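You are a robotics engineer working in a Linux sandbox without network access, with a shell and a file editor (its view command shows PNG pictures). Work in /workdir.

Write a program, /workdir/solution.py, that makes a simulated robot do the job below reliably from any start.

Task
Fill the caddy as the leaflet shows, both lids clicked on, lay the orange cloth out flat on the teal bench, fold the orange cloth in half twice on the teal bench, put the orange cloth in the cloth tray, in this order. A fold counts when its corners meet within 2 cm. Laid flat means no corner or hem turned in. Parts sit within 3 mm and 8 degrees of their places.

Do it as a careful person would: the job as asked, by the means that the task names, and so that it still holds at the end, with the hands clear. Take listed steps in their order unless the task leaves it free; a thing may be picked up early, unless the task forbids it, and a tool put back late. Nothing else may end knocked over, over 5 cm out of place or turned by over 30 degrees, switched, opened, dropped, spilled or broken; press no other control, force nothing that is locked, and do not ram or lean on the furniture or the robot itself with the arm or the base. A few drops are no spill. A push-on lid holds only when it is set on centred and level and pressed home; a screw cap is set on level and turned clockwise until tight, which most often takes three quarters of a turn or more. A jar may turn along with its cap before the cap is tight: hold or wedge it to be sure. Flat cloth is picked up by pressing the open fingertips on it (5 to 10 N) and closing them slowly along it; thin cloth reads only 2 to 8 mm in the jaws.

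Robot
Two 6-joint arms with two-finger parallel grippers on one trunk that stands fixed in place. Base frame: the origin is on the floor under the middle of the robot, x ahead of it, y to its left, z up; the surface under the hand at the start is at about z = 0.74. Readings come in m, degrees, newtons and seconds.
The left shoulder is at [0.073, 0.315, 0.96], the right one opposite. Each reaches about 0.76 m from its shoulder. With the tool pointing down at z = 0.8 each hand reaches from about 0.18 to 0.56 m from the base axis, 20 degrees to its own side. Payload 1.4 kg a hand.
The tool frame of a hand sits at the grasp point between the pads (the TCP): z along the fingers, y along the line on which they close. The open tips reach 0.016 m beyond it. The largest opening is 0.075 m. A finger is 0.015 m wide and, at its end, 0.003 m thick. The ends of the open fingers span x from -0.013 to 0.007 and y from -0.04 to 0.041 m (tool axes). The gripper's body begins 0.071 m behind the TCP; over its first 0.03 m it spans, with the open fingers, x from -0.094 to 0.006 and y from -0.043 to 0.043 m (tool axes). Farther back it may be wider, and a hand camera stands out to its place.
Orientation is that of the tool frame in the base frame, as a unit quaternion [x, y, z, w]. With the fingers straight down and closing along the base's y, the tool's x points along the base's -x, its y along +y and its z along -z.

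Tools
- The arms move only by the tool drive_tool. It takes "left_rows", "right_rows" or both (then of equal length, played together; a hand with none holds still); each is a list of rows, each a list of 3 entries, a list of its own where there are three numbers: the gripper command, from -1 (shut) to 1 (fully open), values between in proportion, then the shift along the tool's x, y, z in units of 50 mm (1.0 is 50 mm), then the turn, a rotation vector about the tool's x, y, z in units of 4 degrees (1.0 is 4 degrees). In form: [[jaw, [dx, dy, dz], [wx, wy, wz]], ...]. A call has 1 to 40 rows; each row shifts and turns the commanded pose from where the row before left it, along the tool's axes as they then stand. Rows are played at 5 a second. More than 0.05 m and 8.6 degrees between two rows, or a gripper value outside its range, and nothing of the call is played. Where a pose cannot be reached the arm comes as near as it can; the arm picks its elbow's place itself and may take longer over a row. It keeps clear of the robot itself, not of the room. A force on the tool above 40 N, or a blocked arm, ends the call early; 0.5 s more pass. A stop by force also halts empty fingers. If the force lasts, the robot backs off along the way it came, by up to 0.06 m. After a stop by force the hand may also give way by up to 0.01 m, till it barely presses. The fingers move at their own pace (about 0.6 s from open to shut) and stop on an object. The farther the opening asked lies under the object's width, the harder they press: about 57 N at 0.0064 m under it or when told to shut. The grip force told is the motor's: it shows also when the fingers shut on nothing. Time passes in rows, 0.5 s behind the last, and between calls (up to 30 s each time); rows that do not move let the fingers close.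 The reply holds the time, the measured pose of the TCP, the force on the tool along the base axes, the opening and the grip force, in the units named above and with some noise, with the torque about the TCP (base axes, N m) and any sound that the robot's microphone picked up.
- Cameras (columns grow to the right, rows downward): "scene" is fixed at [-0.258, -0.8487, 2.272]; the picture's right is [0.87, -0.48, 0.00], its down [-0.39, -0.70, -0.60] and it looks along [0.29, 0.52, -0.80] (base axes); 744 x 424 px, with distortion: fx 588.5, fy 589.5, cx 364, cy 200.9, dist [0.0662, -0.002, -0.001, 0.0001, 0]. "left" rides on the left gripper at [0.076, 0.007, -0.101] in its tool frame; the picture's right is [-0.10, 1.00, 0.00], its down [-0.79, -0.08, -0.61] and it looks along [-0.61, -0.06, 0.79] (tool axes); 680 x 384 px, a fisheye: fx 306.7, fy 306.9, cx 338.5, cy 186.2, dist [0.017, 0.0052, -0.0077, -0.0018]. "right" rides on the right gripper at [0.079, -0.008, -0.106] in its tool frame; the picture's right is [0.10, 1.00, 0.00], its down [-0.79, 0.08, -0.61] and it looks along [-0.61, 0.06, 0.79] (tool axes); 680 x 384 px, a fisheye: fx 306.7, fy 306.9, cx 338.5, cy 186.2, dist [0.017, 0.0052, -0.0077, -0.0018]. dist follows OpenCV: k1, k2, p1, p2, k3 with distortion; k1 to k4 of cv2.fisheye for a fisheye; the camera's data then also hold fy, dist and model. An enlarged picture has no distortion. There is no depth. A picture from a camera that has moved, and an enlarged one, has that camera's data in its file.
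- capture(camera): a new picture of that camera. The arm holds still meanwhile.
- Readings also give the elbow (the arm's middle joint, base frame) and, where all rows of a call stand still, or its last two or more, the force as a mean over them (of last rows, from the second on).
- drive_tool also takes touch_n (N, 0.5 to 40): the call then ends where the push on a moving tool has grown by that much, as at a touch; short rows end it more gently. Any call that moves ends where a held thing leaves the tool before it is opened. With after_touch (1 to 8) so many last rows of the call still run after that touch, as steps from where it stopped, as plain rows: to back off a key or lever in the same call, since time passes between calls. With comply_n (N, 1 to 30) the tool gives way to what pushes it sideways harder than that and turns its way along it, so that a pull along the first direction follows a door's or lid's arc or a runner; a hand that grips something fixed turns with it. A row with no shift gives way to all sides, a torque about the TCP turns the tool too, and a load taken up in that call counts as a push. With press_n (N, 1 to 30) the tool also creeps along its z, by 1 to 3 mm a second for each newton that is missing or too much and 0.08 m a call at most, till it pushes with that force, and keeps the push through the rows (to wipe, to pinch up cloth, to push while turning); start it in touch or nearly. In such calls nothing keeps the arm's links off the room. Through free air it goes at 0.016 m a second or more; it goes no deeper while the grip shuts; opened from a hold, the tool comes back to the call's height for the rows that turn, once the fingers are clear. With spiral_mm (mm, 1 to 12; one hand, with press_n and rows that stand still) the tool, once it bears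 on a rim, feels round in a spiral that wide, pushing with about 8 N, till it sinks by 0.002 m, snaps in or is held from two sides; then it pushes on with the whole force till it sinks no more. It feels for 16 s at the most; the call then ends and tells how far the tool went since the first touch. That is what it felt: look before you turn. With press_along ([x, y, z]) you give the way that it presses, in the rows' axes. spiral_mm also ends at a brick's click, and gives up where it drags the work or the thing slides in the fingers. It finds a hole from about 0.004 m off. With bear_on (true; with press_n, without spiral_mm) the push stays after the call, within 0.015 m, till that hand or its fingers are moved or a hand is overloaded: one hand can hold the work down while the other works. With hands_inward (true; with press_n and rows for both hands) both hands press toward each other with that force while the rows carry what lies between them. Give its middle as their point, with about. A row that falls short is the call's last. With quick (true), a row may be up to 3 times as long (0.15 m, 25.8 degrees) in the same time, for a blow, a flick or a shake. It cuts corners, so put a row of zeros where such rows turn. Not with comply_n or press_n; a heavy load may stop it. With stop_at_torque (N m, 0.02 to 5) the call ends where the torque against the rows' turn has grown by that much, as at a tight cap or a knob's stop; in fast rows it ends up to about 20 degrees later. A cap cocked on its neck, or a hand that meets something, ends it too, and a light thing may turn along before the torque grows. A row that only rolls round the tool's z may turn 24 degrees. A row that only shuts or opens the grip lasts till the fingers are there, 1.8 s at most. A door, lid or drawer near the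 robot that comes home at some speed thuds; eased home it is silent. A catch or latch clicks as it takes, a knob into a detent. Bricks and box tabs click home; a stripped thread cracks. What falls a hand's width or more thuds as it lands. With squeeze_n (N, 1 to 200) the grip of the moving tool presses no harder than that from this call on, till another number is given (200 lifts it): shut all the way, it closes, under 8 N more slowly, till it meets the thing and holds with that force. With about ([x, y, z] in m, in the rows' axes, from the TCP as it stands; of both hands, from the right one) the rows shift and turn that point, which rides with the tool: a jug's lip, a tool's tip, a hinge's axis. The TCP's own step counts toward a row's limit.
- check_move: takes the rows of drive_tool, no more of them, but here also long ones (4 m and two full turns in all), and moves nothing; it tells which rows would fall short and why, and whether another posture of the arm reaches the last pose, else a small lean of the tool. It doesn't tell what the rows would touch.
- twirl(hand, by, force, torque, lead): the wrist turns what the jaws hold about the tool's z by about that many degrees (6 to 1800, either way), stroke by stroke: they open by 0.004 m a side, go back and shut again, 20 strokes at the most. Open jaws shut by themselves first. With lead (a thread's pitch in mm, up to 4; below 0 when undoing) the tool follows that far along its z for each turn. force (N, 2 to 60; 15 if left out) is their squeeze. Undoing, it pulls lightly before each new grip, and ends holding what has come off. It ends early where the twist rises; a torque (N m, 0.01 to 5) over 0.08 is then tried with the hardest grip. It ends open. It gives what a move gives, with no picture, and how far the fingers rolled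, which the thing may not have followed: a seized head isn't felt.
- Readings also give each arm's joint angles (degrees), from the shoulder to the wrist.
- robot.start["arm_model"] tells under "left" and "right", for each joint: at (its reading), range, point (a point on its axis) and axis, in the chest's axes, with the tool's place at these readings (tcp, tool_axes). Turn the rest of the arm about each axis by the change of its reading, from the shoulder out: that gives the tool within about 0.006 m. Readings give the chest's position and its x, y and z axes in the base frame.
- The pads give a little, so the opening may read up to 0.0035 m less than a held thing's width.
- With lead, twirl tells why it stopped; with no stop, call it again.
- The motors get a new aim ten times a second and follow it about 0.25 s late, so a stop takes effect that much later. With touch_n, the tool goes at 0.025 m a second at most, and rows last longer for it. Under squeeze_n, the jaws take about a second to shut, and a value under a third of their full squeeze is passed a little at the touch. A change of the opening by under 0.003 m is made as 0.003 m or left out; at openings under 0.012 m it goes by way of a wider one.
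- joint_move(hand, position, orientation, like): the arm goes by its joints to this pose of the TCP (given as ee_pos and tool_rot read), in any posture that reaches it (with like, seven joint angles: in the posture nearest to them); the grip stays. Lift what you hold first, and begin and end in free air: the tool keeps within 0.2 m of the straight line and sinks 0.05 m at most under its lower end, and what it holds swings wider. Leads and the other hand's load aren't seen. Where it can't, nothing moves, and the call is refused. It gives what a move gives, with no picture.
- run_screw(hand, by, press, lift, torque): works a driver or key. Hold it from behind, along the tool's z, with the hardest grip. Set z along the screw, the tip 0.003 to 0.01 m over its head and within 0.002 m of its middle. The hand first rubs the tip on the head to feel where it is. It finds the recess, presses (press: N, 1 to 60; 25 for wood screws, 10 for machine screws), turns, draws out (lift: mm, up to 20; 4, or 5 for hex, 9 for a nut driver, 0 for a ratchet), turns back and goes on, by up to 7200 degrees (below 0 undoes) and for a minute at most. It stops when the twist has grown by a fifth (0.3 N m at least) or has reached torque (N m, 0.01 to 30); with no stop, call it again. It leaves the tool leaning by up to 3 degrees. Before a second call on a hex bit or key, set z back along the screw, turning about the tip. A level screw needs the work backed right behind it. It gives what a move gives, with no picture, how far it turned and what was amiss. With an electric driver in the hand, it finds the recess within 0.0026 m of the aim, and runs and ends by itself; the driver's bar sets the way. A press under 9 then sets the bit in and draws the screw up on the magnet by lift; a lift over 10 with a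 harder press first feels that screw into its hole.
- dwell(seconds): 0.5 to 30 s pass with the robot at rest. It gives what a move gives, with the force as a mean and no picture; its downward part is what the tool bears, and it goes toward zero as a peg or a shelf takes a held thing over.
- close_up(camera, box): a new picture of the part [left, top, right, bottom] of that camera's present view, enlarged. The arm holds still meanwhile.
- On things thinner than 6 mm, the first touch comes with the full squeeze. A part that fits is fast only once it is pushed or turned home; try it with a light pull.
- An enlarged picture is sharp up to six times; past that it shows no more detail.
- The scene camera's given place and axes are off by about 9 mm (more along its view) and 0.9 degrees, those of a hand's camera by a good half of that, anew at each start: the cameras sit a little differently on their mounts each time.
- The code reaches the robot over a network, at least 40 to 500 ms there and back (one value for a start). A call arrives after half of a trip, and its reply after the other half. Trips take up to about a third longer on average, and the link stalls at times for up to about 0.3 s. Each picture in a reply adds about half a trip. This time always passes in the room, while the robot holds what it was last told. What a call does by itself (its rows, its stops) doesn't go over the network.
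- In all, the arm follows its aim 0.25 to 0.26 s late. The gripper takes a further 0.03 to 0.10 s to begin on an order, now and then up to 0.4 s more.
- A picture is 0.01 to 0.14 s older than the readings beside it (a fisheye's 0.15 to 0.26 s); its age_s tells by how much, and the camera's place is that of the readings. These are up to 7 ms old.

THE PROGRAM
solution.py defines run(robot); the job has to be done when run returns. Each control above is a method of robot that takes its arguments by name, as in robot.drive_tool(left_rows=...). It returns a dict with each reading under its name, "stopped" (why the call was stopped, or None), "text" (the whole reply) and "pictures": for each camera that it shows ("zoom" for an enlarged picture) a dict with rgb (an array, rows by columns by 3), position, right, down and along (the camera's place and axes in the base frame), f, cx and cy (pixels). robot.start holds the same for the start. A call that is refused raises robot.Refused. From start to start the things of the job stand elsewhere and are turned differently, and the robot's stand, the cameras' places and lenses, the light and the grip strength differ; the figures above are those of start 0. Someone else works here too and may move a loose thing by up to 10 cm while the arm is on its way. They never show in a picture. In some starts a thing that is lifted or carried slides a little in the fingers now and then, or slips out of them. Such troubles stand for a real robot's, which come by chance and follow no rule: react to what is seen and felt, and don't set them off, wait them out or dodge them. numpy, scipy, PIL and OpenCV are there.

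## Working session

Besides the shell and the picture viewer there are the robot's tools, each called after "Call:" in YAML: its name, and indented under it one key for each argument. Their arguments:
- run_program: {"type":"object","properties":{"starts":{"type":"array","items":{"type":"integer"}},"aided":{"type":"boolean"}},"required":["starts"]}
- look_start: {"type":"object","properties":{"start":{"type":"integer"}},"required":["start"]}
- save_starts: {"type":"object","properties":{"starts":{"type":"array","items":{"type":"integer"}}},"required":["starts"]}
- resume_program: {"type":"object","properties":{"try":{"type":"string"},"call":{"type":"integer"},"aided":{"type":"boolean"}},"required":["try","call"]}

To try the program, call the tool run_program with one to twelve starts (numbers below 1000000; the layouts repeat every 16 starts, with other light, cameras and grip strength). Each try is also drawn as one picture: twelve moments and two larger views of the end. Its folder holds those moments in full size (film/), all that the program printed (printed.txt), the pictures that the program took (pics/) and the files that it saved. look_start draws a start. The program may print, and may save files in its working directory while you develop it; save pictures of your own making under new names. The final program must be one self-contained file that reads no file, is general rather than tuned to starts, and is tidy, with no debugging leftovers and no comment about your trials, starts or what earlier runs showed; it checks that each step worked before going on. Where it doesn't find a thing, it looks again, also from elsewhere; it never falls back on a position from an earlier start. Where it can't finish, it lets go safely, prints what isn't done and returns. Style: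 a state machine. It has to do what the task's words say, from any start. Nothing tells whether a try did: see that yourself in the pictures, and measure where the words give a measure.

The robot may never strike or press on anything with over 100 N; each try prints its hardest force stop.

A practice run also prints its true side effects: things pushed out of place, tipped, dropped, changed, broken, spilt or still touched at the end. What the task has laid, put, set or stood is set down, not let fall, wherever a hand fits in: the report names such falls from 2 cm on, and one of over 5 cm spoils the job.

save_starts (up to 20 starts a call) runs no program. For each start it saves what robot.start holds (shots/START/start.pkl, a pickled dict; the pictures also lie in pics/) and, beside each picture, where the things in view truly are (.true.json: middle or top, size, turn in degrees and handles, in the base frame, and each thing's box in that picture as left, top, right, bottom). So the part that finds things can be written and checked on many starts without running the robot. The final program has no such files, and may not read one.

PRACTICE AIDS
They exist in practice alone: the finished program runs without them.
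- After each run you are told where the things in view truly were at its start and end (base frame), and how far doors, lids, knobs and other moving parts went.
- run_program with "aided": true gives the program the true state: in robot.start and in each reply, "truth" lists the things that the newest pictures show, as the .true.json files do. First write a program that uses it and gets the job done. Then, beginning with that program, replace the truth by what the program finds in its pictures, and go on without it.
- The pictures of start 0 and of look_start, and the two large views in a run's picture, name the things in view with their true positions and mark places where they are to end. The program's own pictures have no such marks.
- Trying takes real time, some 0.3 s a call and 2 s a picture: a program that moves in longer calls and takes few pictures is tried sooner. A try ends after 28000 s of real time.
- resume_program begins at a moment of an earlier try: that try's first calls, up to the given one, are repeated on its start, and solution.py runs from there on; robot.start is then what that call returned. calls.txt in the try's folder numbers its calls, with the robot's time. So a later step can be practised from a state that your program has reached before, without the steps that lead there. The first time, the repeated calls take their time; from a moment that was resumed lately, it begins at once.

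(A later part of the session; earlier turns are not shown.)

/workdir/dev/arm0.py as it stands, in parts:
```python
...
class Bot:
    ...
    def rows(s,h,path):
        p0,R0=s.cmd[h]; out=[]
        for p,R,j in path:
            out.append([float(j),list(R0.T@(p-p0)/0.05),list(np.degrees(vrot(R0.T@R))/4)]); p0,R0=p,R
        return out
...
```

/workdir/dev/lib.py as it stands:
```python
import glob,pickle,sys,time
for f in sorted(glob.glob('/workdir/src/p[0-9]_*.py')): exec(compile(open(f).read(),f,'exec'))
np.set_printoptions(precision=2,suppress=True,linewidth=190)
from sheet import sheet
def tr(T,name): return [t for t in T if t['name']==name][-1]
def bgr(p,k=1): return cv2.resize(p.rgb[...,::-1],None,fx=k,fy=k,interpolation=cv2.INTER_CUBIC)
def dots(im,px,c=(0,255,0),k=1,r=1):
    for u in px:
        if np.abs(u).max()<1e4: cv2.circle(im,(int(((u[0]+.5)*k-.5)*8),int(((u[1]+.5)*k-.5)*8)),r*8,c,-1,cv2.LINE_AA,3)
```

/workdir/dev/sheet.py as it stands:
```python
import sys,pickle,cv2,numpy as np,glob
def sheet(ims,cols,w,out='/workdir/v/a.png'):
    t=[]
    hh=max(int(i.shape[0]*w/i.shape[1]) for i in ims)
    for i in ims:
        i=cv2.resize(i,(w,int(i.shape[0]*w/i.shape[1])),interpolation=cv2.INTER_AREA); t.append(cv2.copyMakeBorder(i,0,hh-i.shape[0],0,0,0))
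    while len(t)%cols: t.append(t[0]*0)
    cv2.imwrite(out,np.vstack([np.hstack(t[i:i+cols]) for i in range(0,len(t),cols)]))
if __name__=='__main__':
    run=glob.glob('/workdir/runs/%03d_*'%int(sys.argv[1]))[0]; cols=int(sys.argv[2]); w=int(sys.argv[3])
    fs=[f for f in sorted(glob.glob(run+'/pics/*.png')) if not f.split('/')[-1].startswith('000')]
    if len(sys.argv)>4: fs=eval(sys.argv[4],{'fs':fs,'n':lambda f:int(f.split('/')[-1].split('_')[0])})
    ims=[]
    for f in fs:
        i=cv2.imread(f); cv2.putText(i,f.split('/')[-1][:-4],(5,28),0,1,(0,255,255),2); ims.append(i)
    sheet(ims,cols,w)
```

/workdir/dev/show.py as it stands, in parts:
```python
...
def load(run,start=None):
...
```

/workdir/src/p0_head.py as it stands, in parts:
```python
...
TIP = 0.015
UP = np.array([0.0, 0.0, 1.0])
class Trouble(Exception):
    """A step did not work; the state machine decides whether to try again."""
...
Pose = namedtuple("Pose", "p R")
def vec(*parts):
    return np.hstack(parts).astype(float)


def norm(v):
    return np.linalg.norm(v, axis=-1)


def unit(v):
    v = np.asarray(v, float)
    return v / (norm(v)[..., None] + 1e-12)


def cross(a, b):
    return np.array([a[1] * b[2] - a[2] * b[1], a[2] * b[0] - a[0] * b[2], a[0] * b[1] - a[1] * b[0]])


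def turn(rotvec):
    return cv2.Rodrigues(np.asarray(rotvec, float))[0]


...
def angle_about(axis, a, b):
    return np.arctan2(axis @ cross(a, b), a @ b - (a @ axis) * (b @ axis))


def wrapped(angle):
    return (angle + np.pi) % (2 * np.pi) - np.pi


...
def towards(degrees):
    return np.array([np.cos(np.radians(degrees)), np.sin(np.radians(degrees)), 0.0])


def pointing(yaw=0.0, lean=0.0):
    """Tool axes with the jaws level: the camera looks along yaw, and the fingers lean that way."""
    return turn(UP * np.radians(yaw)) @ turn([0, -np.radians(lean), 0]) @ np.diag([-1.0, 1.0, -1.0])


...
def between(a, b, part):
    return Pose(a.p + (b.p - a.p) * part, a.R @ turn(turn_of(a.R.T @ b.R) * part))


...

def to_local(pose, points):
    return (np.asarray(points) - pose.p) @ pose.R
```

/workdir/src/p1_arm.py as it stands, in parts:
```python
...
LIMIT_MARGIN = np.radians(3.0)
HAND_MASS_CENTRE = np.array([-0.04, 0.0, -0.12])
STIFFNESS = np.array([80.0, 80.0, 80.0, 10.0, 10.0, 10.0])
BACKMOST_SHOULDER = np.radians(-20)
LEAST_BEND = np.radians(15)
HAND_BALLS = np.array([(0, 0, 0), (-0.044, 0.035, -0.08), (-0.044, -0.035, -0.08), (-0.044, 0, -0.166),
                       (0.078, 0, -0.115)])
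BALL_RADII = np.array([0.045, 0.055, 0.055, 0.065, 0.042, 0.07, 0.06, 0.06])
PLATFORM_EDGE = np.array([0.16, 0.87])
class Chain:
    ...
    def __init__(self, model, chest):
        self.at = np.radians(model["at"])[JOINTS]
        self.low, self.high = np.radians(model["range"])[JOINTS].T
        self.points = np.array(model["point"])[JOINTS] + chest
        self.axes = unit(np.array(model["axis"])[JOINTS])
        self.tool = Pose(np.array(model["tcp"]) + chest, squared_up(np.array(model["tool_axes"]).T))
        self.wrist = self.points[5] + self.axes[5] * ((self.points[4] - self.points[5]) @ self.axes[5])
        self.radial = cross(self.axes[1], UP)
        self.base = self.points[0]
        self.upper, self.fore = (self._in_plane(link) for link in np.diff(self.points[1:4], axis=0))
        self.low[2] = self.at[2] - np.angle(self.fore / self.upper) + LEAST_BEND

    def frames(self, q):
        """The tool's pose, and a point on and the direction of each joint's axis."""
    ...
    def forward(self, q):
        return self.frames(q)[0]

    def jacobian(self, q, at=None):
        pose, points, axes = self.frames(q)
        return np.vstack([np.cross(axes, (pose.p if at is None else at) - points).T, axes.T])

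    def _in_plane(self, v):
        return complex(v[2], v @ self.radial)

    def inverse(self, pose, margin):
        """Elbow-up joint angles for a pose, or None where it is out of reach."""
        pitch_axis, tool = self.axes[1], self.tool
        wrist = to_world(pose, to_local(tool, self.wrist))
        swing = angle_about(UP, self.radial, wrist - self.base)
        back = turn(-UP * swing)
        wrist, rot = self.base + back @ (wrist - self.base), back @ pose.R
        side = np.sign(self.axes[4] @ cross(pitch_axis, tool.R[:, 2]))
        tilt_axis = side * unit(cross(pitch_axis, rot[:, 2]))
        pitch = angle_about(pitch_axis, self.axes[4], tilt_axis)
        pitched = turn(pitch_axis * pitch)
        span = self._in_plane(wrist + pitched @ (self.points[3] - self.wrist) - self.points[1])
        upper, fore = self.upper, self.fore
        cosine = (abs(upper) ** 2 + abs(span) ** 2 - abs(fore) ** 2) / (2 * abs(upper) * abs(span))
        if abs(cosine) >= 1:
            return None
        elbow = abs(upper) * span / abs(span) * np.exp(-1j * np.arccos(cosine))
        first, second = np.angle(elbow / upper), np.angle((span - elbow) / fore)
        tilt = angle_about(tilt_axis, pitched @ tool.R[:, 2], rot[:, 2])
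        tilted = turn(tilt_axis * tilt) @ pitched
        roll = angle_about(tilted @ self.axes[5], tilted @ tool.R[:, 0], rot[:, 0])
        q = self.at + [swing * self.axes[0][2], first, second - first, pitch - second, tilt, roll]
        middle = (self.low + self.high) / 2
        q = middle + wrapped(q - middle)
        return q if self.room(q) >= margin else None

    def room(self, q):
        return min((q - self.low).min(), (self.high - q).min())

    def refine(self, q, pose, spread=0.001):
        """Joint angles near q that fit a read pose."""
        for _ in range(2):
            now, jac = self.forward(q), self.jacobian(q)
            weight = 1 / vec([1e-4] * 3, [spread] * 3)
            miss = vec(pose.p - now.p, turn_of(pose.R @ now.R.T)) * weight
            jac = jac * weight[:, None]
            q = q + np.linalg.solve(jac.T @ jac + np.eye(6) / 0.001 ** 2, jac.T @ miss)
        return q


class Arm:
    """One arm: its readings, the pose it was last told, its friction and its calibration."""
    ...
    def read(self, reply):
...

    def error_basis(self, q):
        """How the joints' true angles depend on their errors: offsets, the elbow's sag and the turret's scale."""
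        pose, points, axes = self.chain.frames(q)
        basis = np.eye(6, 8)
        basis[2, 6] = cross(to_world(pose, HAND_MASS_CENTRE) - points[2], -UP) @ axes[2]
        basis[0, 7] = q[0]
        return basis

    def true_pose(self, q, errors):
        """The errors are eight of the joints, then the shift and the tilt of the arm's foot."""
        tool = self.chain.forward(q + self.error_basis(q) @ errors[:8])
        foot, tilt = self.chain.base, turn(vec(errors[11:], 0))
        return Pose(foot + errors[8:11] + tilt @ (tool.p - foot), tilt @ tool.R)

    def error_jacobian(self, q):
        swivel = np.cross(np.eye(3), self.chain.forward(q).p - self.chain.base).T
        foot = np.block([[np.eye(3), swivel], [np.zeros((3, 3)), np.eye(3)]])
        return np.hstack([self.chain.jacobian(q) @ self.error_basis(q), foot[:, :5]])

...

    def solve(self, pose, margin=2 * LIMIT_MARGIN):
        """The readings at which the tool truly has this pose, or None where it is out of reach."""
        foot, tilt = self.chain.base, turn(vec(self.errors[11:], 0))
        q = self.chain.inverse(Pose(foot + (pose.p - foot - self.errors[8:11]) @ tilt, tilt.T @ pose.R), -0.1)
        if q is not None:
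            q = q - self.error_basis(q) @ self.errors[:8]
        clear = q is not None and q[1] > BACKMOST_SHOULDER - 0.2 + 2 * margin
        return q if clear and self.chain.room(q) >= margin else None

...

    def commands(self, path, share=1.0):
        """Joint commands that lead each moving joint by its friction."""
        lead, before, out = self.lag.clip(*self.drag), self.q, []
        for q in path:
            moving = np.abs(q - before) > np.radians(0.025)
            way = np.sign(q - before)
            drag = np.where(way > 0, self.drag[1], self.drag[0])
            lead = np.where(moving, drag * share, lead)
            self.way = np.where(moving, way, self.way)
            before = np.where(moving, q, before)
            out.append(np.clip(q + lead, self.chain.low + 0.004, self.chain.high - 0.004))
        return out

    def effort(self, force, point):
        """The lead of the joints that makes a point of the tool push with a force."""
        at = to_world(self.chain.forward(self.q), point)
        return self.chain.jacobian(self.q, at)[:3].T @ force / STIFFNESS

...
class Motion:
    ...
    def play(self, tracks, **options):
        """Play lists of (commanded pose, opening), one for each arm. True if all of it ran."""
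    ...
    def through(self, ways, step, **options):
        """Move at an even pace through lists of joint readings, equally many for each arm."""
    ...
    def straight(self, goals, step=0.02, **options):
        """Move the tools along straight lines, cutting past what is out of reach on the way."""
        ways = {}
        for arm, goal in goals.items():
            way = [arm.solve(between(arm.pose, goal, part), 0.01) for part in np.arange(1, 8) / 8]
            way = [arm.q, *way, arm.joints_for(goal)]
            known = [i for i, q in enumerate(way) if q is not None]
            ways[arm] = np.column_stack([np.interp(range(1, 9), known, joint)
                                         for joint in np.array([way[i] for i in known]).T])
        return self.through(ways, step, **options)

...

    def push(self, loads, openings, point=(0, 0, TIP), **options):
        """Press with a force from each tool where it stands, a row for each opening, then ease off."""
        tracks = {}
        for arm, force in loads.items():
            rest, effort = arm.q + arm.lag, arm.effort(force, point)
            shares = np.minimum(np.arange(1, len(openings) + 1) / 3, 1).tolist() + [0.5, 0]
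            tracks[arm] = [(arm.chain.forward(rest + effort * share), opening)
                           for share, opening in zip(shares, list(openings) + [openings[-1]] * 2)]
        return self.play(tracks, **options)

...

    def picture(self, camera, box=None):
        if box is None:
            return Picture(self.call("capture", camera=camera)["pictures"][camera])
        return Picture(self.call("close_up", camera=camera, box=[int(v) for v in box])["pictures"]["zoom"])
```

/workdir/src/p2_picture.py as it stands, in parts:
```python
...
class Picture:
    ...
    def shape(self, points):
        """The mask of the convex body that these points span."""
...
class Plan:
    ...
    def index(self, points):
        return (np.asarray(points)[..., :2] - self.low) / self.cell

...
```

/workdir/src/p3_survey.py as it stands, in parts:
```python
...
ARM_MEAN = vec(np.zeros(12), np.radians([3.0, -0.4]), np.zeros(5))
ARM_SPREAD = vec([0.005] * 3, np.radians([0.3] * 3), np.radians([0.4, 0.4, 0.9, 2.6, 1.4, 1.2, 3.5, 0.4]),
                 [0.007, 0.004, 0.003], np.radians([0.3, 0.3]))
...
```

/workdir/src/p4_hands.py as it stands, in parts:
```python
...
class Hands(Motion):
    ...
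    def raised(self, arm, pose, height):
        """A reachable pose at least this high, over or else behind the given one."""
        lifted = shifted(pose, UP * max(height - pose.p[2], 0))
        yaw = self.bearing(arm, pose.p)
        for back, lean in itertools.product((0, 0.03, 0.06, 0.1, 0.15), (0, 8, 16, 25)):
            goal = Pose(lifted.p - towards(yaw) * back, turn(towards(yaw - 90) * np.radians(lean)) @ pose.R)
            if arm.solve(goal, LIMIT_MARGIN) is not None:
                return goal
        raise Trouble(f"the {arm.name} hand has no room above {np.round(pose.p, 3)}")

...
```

View /workdir/v/a.png

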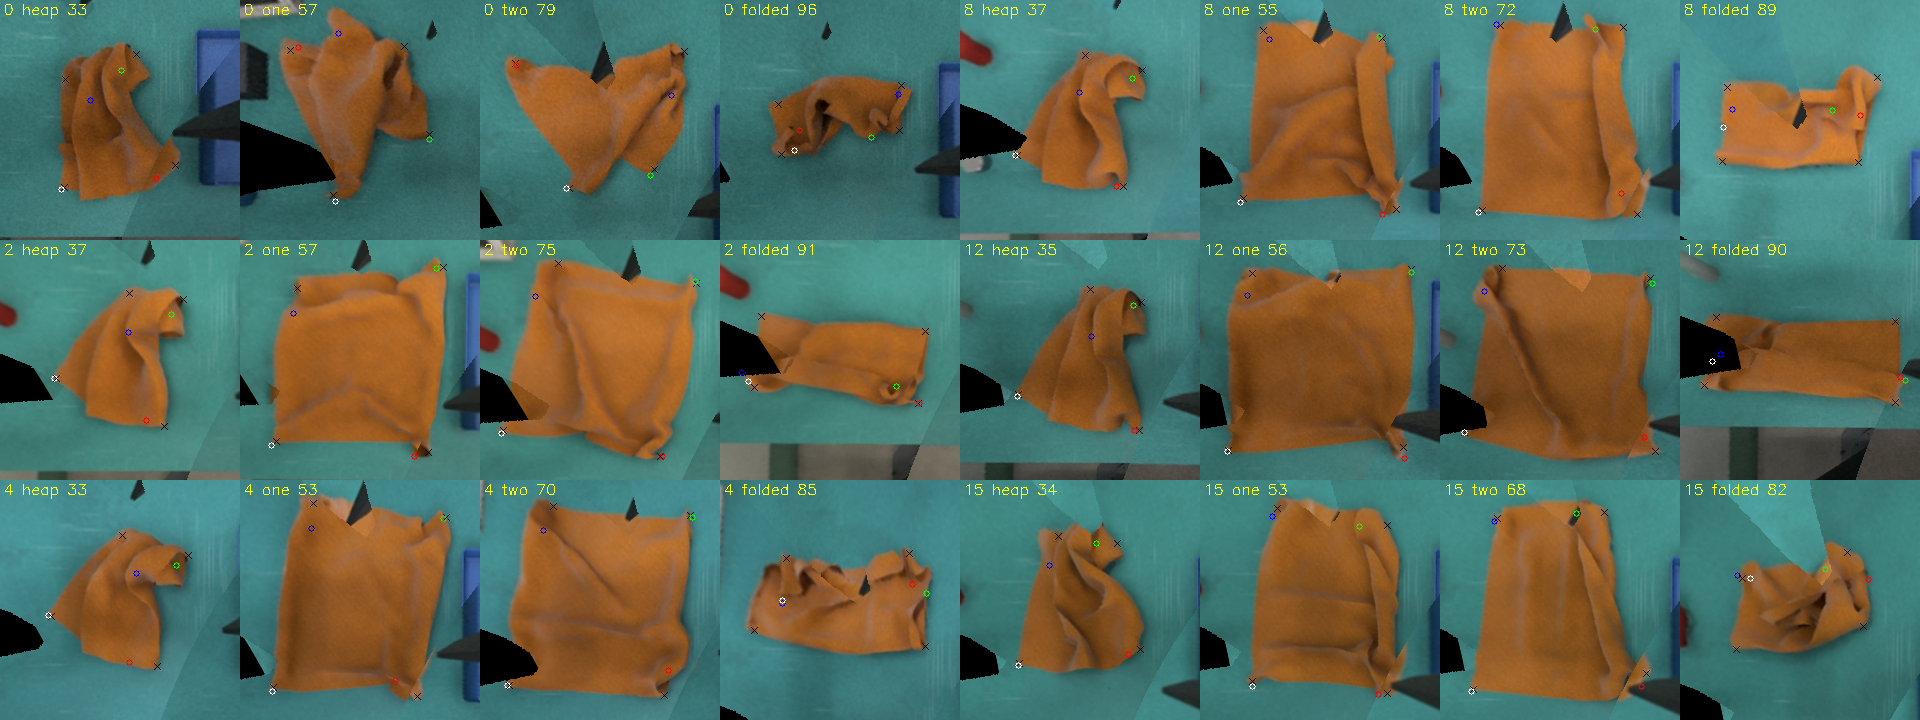

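```bash
cd /workdir/src; python3 - <<'E'
s=open('p0_head.py').read()
a=s.index("def cross("); b=s.index("def turn(")
s=s[:a]+'''def dot(a, b):
    return (a * b).sum(-1)


def cross(a, b):
    return a[..., [1, 2, 0]] * b[..., [2, 0, 1]] - a[..., [2, 0, 1]] * b[..., [1, 2, 0]]


def spun(axis, angle, v):
    """Vectors turned about unit axes."""
    cos, sin = np.cos(angle)[..., None], np.sin(angle)[..., None]
    return v * cos + cross(axis, v) * sin + axis * dot(axis, v)[..., None] * (1 - cos)


'''+s[b:]
s=s.replace("np.arctan2(axis @ cross(a, b), a @ b - (a @ axis) * (b @ axis))","np.arctan2(dot(axis, cross(a, b)), dot(a, b) - dot(a, axis) * dot(b, axis))")
s=s.replace("    return np.array([np.cos(np.radians(degrees)), np.sin(np.radians(degrees)), 0.0])","    angle = np.radians(degrees)\n    return np.stack([np.cos(angle), np.sin(angle), 0 * angle], -1)")
s=s.replace("    return turn(UP * np.radians(yaw)) @ turn([0, -np.radians(lean), 0]) @ np.diag([-1.0, 1.0, -1.0])","""    yaw, lean = np.broadcast_arrays(yaw, lean)
    across = towards(yaw + 90)
    along = spun(across, -np.radians(lean), -UP)
    return np.stack([cross(across, along), across, along], -1)""")
s=s.replace('''def to_local(''','''def carried(poses, points):
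    """Where each of several poses takes the same points."""
    return poses.p[..., None, :] + points @ np.swapaxes(poses.R, -1, -2)


def to_local(''')
open('p0_head.py','w').write(s)
s=open('p1_arm.py').read()
a=s.index("    def _in_plane"); b=s.index("    def refine(")
s=s[:a]+'''    def _in_plane(self, v):
        return v[..., 2] + 1j * dot(v, self.radial)

    def links(self, q):
        """Where the elbow and the forearm's end are, for one or many sets of joint angles."""
        swing, first, second = np.moveaxis(q - self.at, -1, 0)[:3]
        elbow = spun(self.axes[1], first, self.points[2] - self.points[1]) + self.points[1] - self.base
        end = spun(self.axes[1], first + second, self.points[3] - self.points[2]) + elbow
        return [self.base + spun(self.axes[0], swing, point) for point in (elbow, end)]

    def inverse(self, pose):
        """Elbow-up joint angles for one or many poses; beyond reach the elbow comes out straight."""
        pitch_axis, tool = self.axes[1], self.tool
        wrist = pose.p + pose.R @ to_local(tool, self.wrist) - self.base
        swing = angle_about(UP, self.radial, wrist)
        wrist, back, along = (spun(UP, -swing, v) for v in (wrist, pose.R[..., 0], pose.R[..., 2]))
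        tilt_axis = np.sign(self.axes[4] @ cross(pitch_axis, tool.R[:, 2])) * unit(cross(pitch_axis, along))
        pitch = angle_about(pitch_axis, self.axes[4], tilt_axis)
        link, tool_back, tool_along, roll_axis = (spun(pitch_axis, pitch, v) for v in (
            self.points[3] - self.wrist, tool.R[:, 0], tool.R[:, 2], self.axes[5]))
        span = self._in_plane(self.base + wrist + link - self.points[1])
        cosine = (abs(self.upper) ** 2 + abs(span) ** 2 - abs(self.fore) ** 2) / (2 * abs(self.upper) * abs(span))
        elbow = abs(self.upper) * span / abs(span) * np.exp(-1j * np.arccos(np.clip(cosine, -1, 1)))
        first, second = np.angle(elbow / self.upper), np.angle((span - elbow) / self.fore)
        tilt = angle_about(tilt_axis, tool_along, along)
        roll = angle_about(spun(tilt_axis, tilt, roll_axis), spun(tilt_axis, tilt, tool_back), back)
        q = self.at + np.stack([swing * self.axes[0][2], first, second - first, pitch - second, tilt, roll], -1)
        middle = (self.low + self.high) / 2
        return middle + wrapped(q - middle)

    def room(self, q):
        return np.minimum(q - self.low, self.high - q).min(-1)

'''+s[b:]
s=s.replace("        self.low[2] = self.at[2] - np.angle(self.fore / self.upper) + LEAST_BEND\n","        self.low[1:3] = BACKMOST_SHOULDER, self.at[2] - np.angle(self.fore / self.upper) + LEAST_BEND\n")
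s=s.replace("BACKMOST_SHOULDER = np.radians(-20)","BACKMOST_SHOULDER = np.radians(-26)")
a=s.index("    def error_basis"); b=s.index("    def true_pose")
s=s[:a]+'''    def error_basis(self, q, pose):
        """How the joints' true angles depend on their errors: offsets, the elbow's sag and the turret's scale."""
        chain = self.chain
        lever = pose.p + pose.R @ HAND_MASS_CENTRE - chain.links(q)[0]
        basis = np.tile(np.eye(6, 8), q.shape[:-1] + (1, 1))
        basis[..., 2, 6] = dot(cross(lever, -UP), spun(chain.axes[0], q[..., 0] - chain.at[0], chain.axes[2]))
        basis[..., 0, 7] = q[..., 0]
        return basis

'''+s[b:]
s=s.replace("q + self.error_basis(q) @ errors[:8]","q + self.error_basis(q, self.chain.forward(q)) @ errors[:8]")
s=s.replace("""        swivel = np.cross(np.eye(3), self.chain.forward(q).p - self.chain.base).T
""","""        pose = self.chain.forward(q)
        swivel = np.cross(np.eye(3), pose.p - self.chain.base).T
""").replace("self.chain.jacobian(q) @ self.error_basis(q),","self.chain.jacobian(q) @ self.error_basis(q, pose),")
a=s.index("    def solve(self"); b=s.index("    def commands(")
s=s[:a]+'''    def solve(self, pose):
        """The readings at which the tool truly has a pose, or each of many."""
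        foot, tilt = self.chain.base, turn(vec(self.errors[11:], 0))
        pose = Pose(foot + (pose.p - foot - self.errors[8:11]) @ tilt, tilt.T @ pose.R)
        q = self.chain.inverse(pose)
        return q - self.error_basis(q, pose) @ self.errors[:8]

    def reaches(self, pose, margin=LIMIT_MARGIN):
        return self.chain.room(self.solve(pose)) >= margin

    def balls(self, pose):
        """The middles of balls that enclose hand and forearm."""
        elbow, end = (point[..., None, :] for point in self.chain.links(self.solve(pose)))
        return np.concatenate([carried(pose, HAND_BALLS), end + (elbow - end) * [[0], [0.25], [0.5]]], -2)

    def comfortable(self, pose, sag=0.0):
        """Whether poses are well in reach and, even if commanded that much lower, clear of the robot's platform."""
        beyond = np.maximum(self.balls(pose)[..., ::2] - PLATFORM_EDGE - [0, sag], 0)
        return self.reaches(pose, 2 * LIMIT_MARGIN) & np.all(norm(beyond) > BALL_RADII, -1)

    def joints_for(self, pose):
        if not self.reaches(pose, 0.0):
            raise Trouble(f"the {self.name} hand cannot reach {np.round(pose.p, 3)}")
        return self.solve(pose)

    @property
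    def lag(self):
        return self.chain.refine(self.chain.inverse(self.told), self.told) - self.q

'''+s[b:]
s=s.replace("out.append(np.clip(q + lead, self.chain.low + 0.004, self.chain.high - 0.004))","out.append(q + lead if self.chain.room(q + lead) > 0 else q)")
a=s.index("            way = [arm.solve(between"); b=s.index("        return self.through(ways, step, **options)")
s=s[:a]+'''            poses = [between(arm.pose, goal, part) for part in np.arange(1, 8) / 8]
            way = np.array([arm.q, *map(arm.solve, poses), arm.joints_for(goal)])
            known = np.flatnonzero(vec(1, arm.chain.room(way[1:]) >= 0))
            ways[arm] = np.column_stack([np.interp(range(1, 9), known, joint) for joint in way[known].T])
'''+s[b:]
a=s.index("    def push(self"); b=s.index("    def picture(")
s=s[:a]+'''    def push(self, loads, point=(0, 0, TIP), rows=3, **options):
        """Lead each tool from where it stands so that a point of it presses with a force."""
        return self.play({arm: [(arm.chain.forward(arm.q + arm.lag + arm.effort(force, point) * share), arm.jaw)
                                for share in np.arange(1, rows + 1) / rows] for arm, force in loads.items()}, **options)

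    def grip(self, arms, opening, rows=1, **options):
        """Open or shut the fingers, evenly over some rows."""
        return self.play({arm: [(arm.told, jaw) for jaw in np.linspace(arm.jaw, opening, rows + 1)[1:]]
                          for arm in arms}, **options)

'''+s[b:]
open('p1_arm.py','w').write(s)
s=open('p4_hands.py').read()
s=s.replace("if arm.solve(goal, LIMIT_MARGIN) is not None:","if arm.reaches(goal):")
open('p4_hands.py','w').write(s)
E
cd ../dev; python3 - <<'E'
from lib import *
st=pickle.load(open('/workdir/shots/0/start.pkl','rb')); a=Arm('right',st); a.errors=ARM_MEAN[6:]+ARM_SPREAD[6:]*.7
rng=np.random.default_rng(0); Q=rng.uniform([-1,0,.8,0,1,-1],[1,1,2,1.2,2,1],(200,6)); P=[a.true_pose(q,a.errors) for q in Q]; B=Pose(np.array([p.p for p in P]),np.array([p.R for p in P]))
t=time.time(); q=a.solve(B); print(time.time()-t,np.percentile(np.abs(q-Q).max(1),[50,90,100])*57.3, np.abs(a.solve(P[0])-Q[0]).max()*57.3)
print(max(norm(a.true_pose(x,a.errors).p-p.p) for x,p in zip(q,P) if a.chain.room(x)>0)*1e3,'mm')
print(a.chain.links(Q[0]),a.chain.frames(Q[0])[1][2:4],pointing(30,20)-turn(UP*np.radians(30))@turn([0,-np.radians(20),0])@np.diag([-1.,1,-1]))
t=time.time(); [a.solve(P[0]) for _ in range(100)]; print((time.time()-t)*10,'ms',a.comfortable(B).mean(),a.comfortable(P[0]))
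E
```

```text
0.001100778579711914 [0.05 0.07 0.08] 0.05567036270658779
0.6491503198703377 mm
[array([ 0.15, -0.28,  1.21]), array([ 0.33, -0.22,  1.38])] [[ 0.15 -0.28  1.21]
 [ 0.33 -0.22  1.38]] [[ 0.  0.  0.]
 [ 0.  0. -0.]
 [ 0.  0.  0.]]
0.41343212127685547 ms 0.975 True
```

```bash
cd /workdir; ls; ls src dev; wc -l src/*.py; cat src/build.sh; cat src/p0_head.py
```

```text
dev
pics
runs
shots
solution.py
src
start0
tab.py
v
dev:
D.pkl
M.pkl
S.pkl
S2.pkl
a1.py
a10.py
a2.py
a3.py
a4.py
a5.py
a6.py
a7.py
a8.py
a9.py
arm0.py
c1.py
cam.py
cap.py
cap2.py
cap3.py
cap4.py
cap5.py
cap6.py
cap7.py
cap8.py
cap9.py
e1.py
e2.py
e3.py
e4.py
fake.py
fit0.py
k1.py
kin.py
lib.py
poses.pkl
reach.py
reachtest.py
s1.py
s10.py
s2.py
s3.py
s4.py
s5.py
s6.py
s7.py
s8.py
s9.py
seen.py
sheet.py
show.py
top.py

src:
build.sh
dbg.py
p0_head.py
p1_arm.py
p2_picture.py
p3_survey.py
p4_hands.py
t1.py
t2.py
t3.py
x0.py
x1.py
x2.py
x3.py
x4.py
   50 src/dbg.py
  112 src/p0_head.py
  341 src/p1_arm.py
  183 src/p2_picture.py
  213 src/p3_survey.py
  120 src/p4_hands.py
   17 src/t1.py
   17 src/t2.py
   20 src/t3.py
   44 src/x0.py
    8 src/x1.py
   11 src/x2.py
  110 src/x3.py
   31 src/x4.py
 1277 total
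#!/bin/bash
cd /workdir/src; cat $(ls p[0-9]_*.py) "$@" > ../solution.py; python3 -c "import ast;ast.parse(open('../solution.py').read())"
"""Fill the cleaning caddy, then flatten the cloth, fold it twice and put it in the tray."""
import itertools
import re
from collections import namedtuple

import cv2
import numpy as np
from scipy.linalg import block_diag
from scipy.ndimage import gaussian_filter1d
from scipy.spatial.transform import Rotation

BENCH_Z = 0.74
HANDS = ("left", "right")
OPEN = 0.075
TIP = 0.015
UP = np.array([0.0, 0.0, 1.0])


class Trouble(Exception):
    """A step did not work; the state machine decides whether to try again."""


# ------------------------------------------------------------------ geometry

Pose = namedtuple("Pose", "p R")


def vec(*parts):
    return np.hstack(parts).astype(float)


def norm(v):
    return np.linalg.norm(v, axis=-1)


def unit(v):
    v = np.asarray(v, float)
    return v / (norm(v)[..., None] + 1e-12)


def dot(a, b):
    return (a * b).sum(-1)


def cross(a, b):
    return a[..., [1, 2, 0]] * b[..., [2, 0, 1]] - a[..., [2, 0, 1]] * b[..., [1, 2, 0]]


def spun(axis, angle, v):
    """Vectors turned about unit axes."""
    cos, sin = np.cos(angle)[..., None], np.sin(angle)[..., None]
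    return v * cos + cross(axis, v) * sin + axis * dot(axis, v)[..., None] * (1 - cos)


def turn(rotvec):
    return cv2.Rodrigues(np.asarray(rotvec, float))[0]


def turn_of(matrix):
    return Rotation.from_matrix(matrix).as_rotvec()


def squared_up(matrix):
    u, _, v = np.linalg.svd(matrix)
    return u @ v


def angle_about(axis, a, b):
    return np.arctan2(dot(axis, cross(a, b)), dot(a, b) - dot(a, axis) * dot(b, axis))


def wrapped(angle):
    return (angle + np.pi) % (2 * np.pi) - np.pi


def heading(v):
    return np.degrees(np.arctan2(v[1], v[0]))


def towards(degrees):
    angle = np.radians(degrees)
    return np.stack([np.cos(angle), np.sin(angle), 0 * angle], -1)


def pointing(yaw=0.0, lean=0.0):
    """Tool axes with the jaws level: the camera looks along yaw, and the fingers lean that way."""
    yaw, lean = np.broadcast_arrays(yaw, lean)
    across = towards(yaw + 90)
    along = spun(across, -np.radians(lean), -UP)
    return np.stack([cross(across, along), across, along], -1)


def shifted(pose, by):
    return Pose(pose.p + by, pose.R)


def between(a, b, part):
    return Pose(a.p + (b.p - a.p) * part, a.R @ turn(turn_of(a.R.T @ b.R) * part))


def to_world(pose, points):
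    return pose.p + np.asarray(points) @ pose.R.T


def carried(poses, points):
    """Where each of several poses takes the same points."""
    return poses.p[..., None, :] + points @ np.swapaxes(poses.R, -1, -2)


def to_local(pose, points):
    return (np.asarray(points) - pose.p) @ pose.R
```

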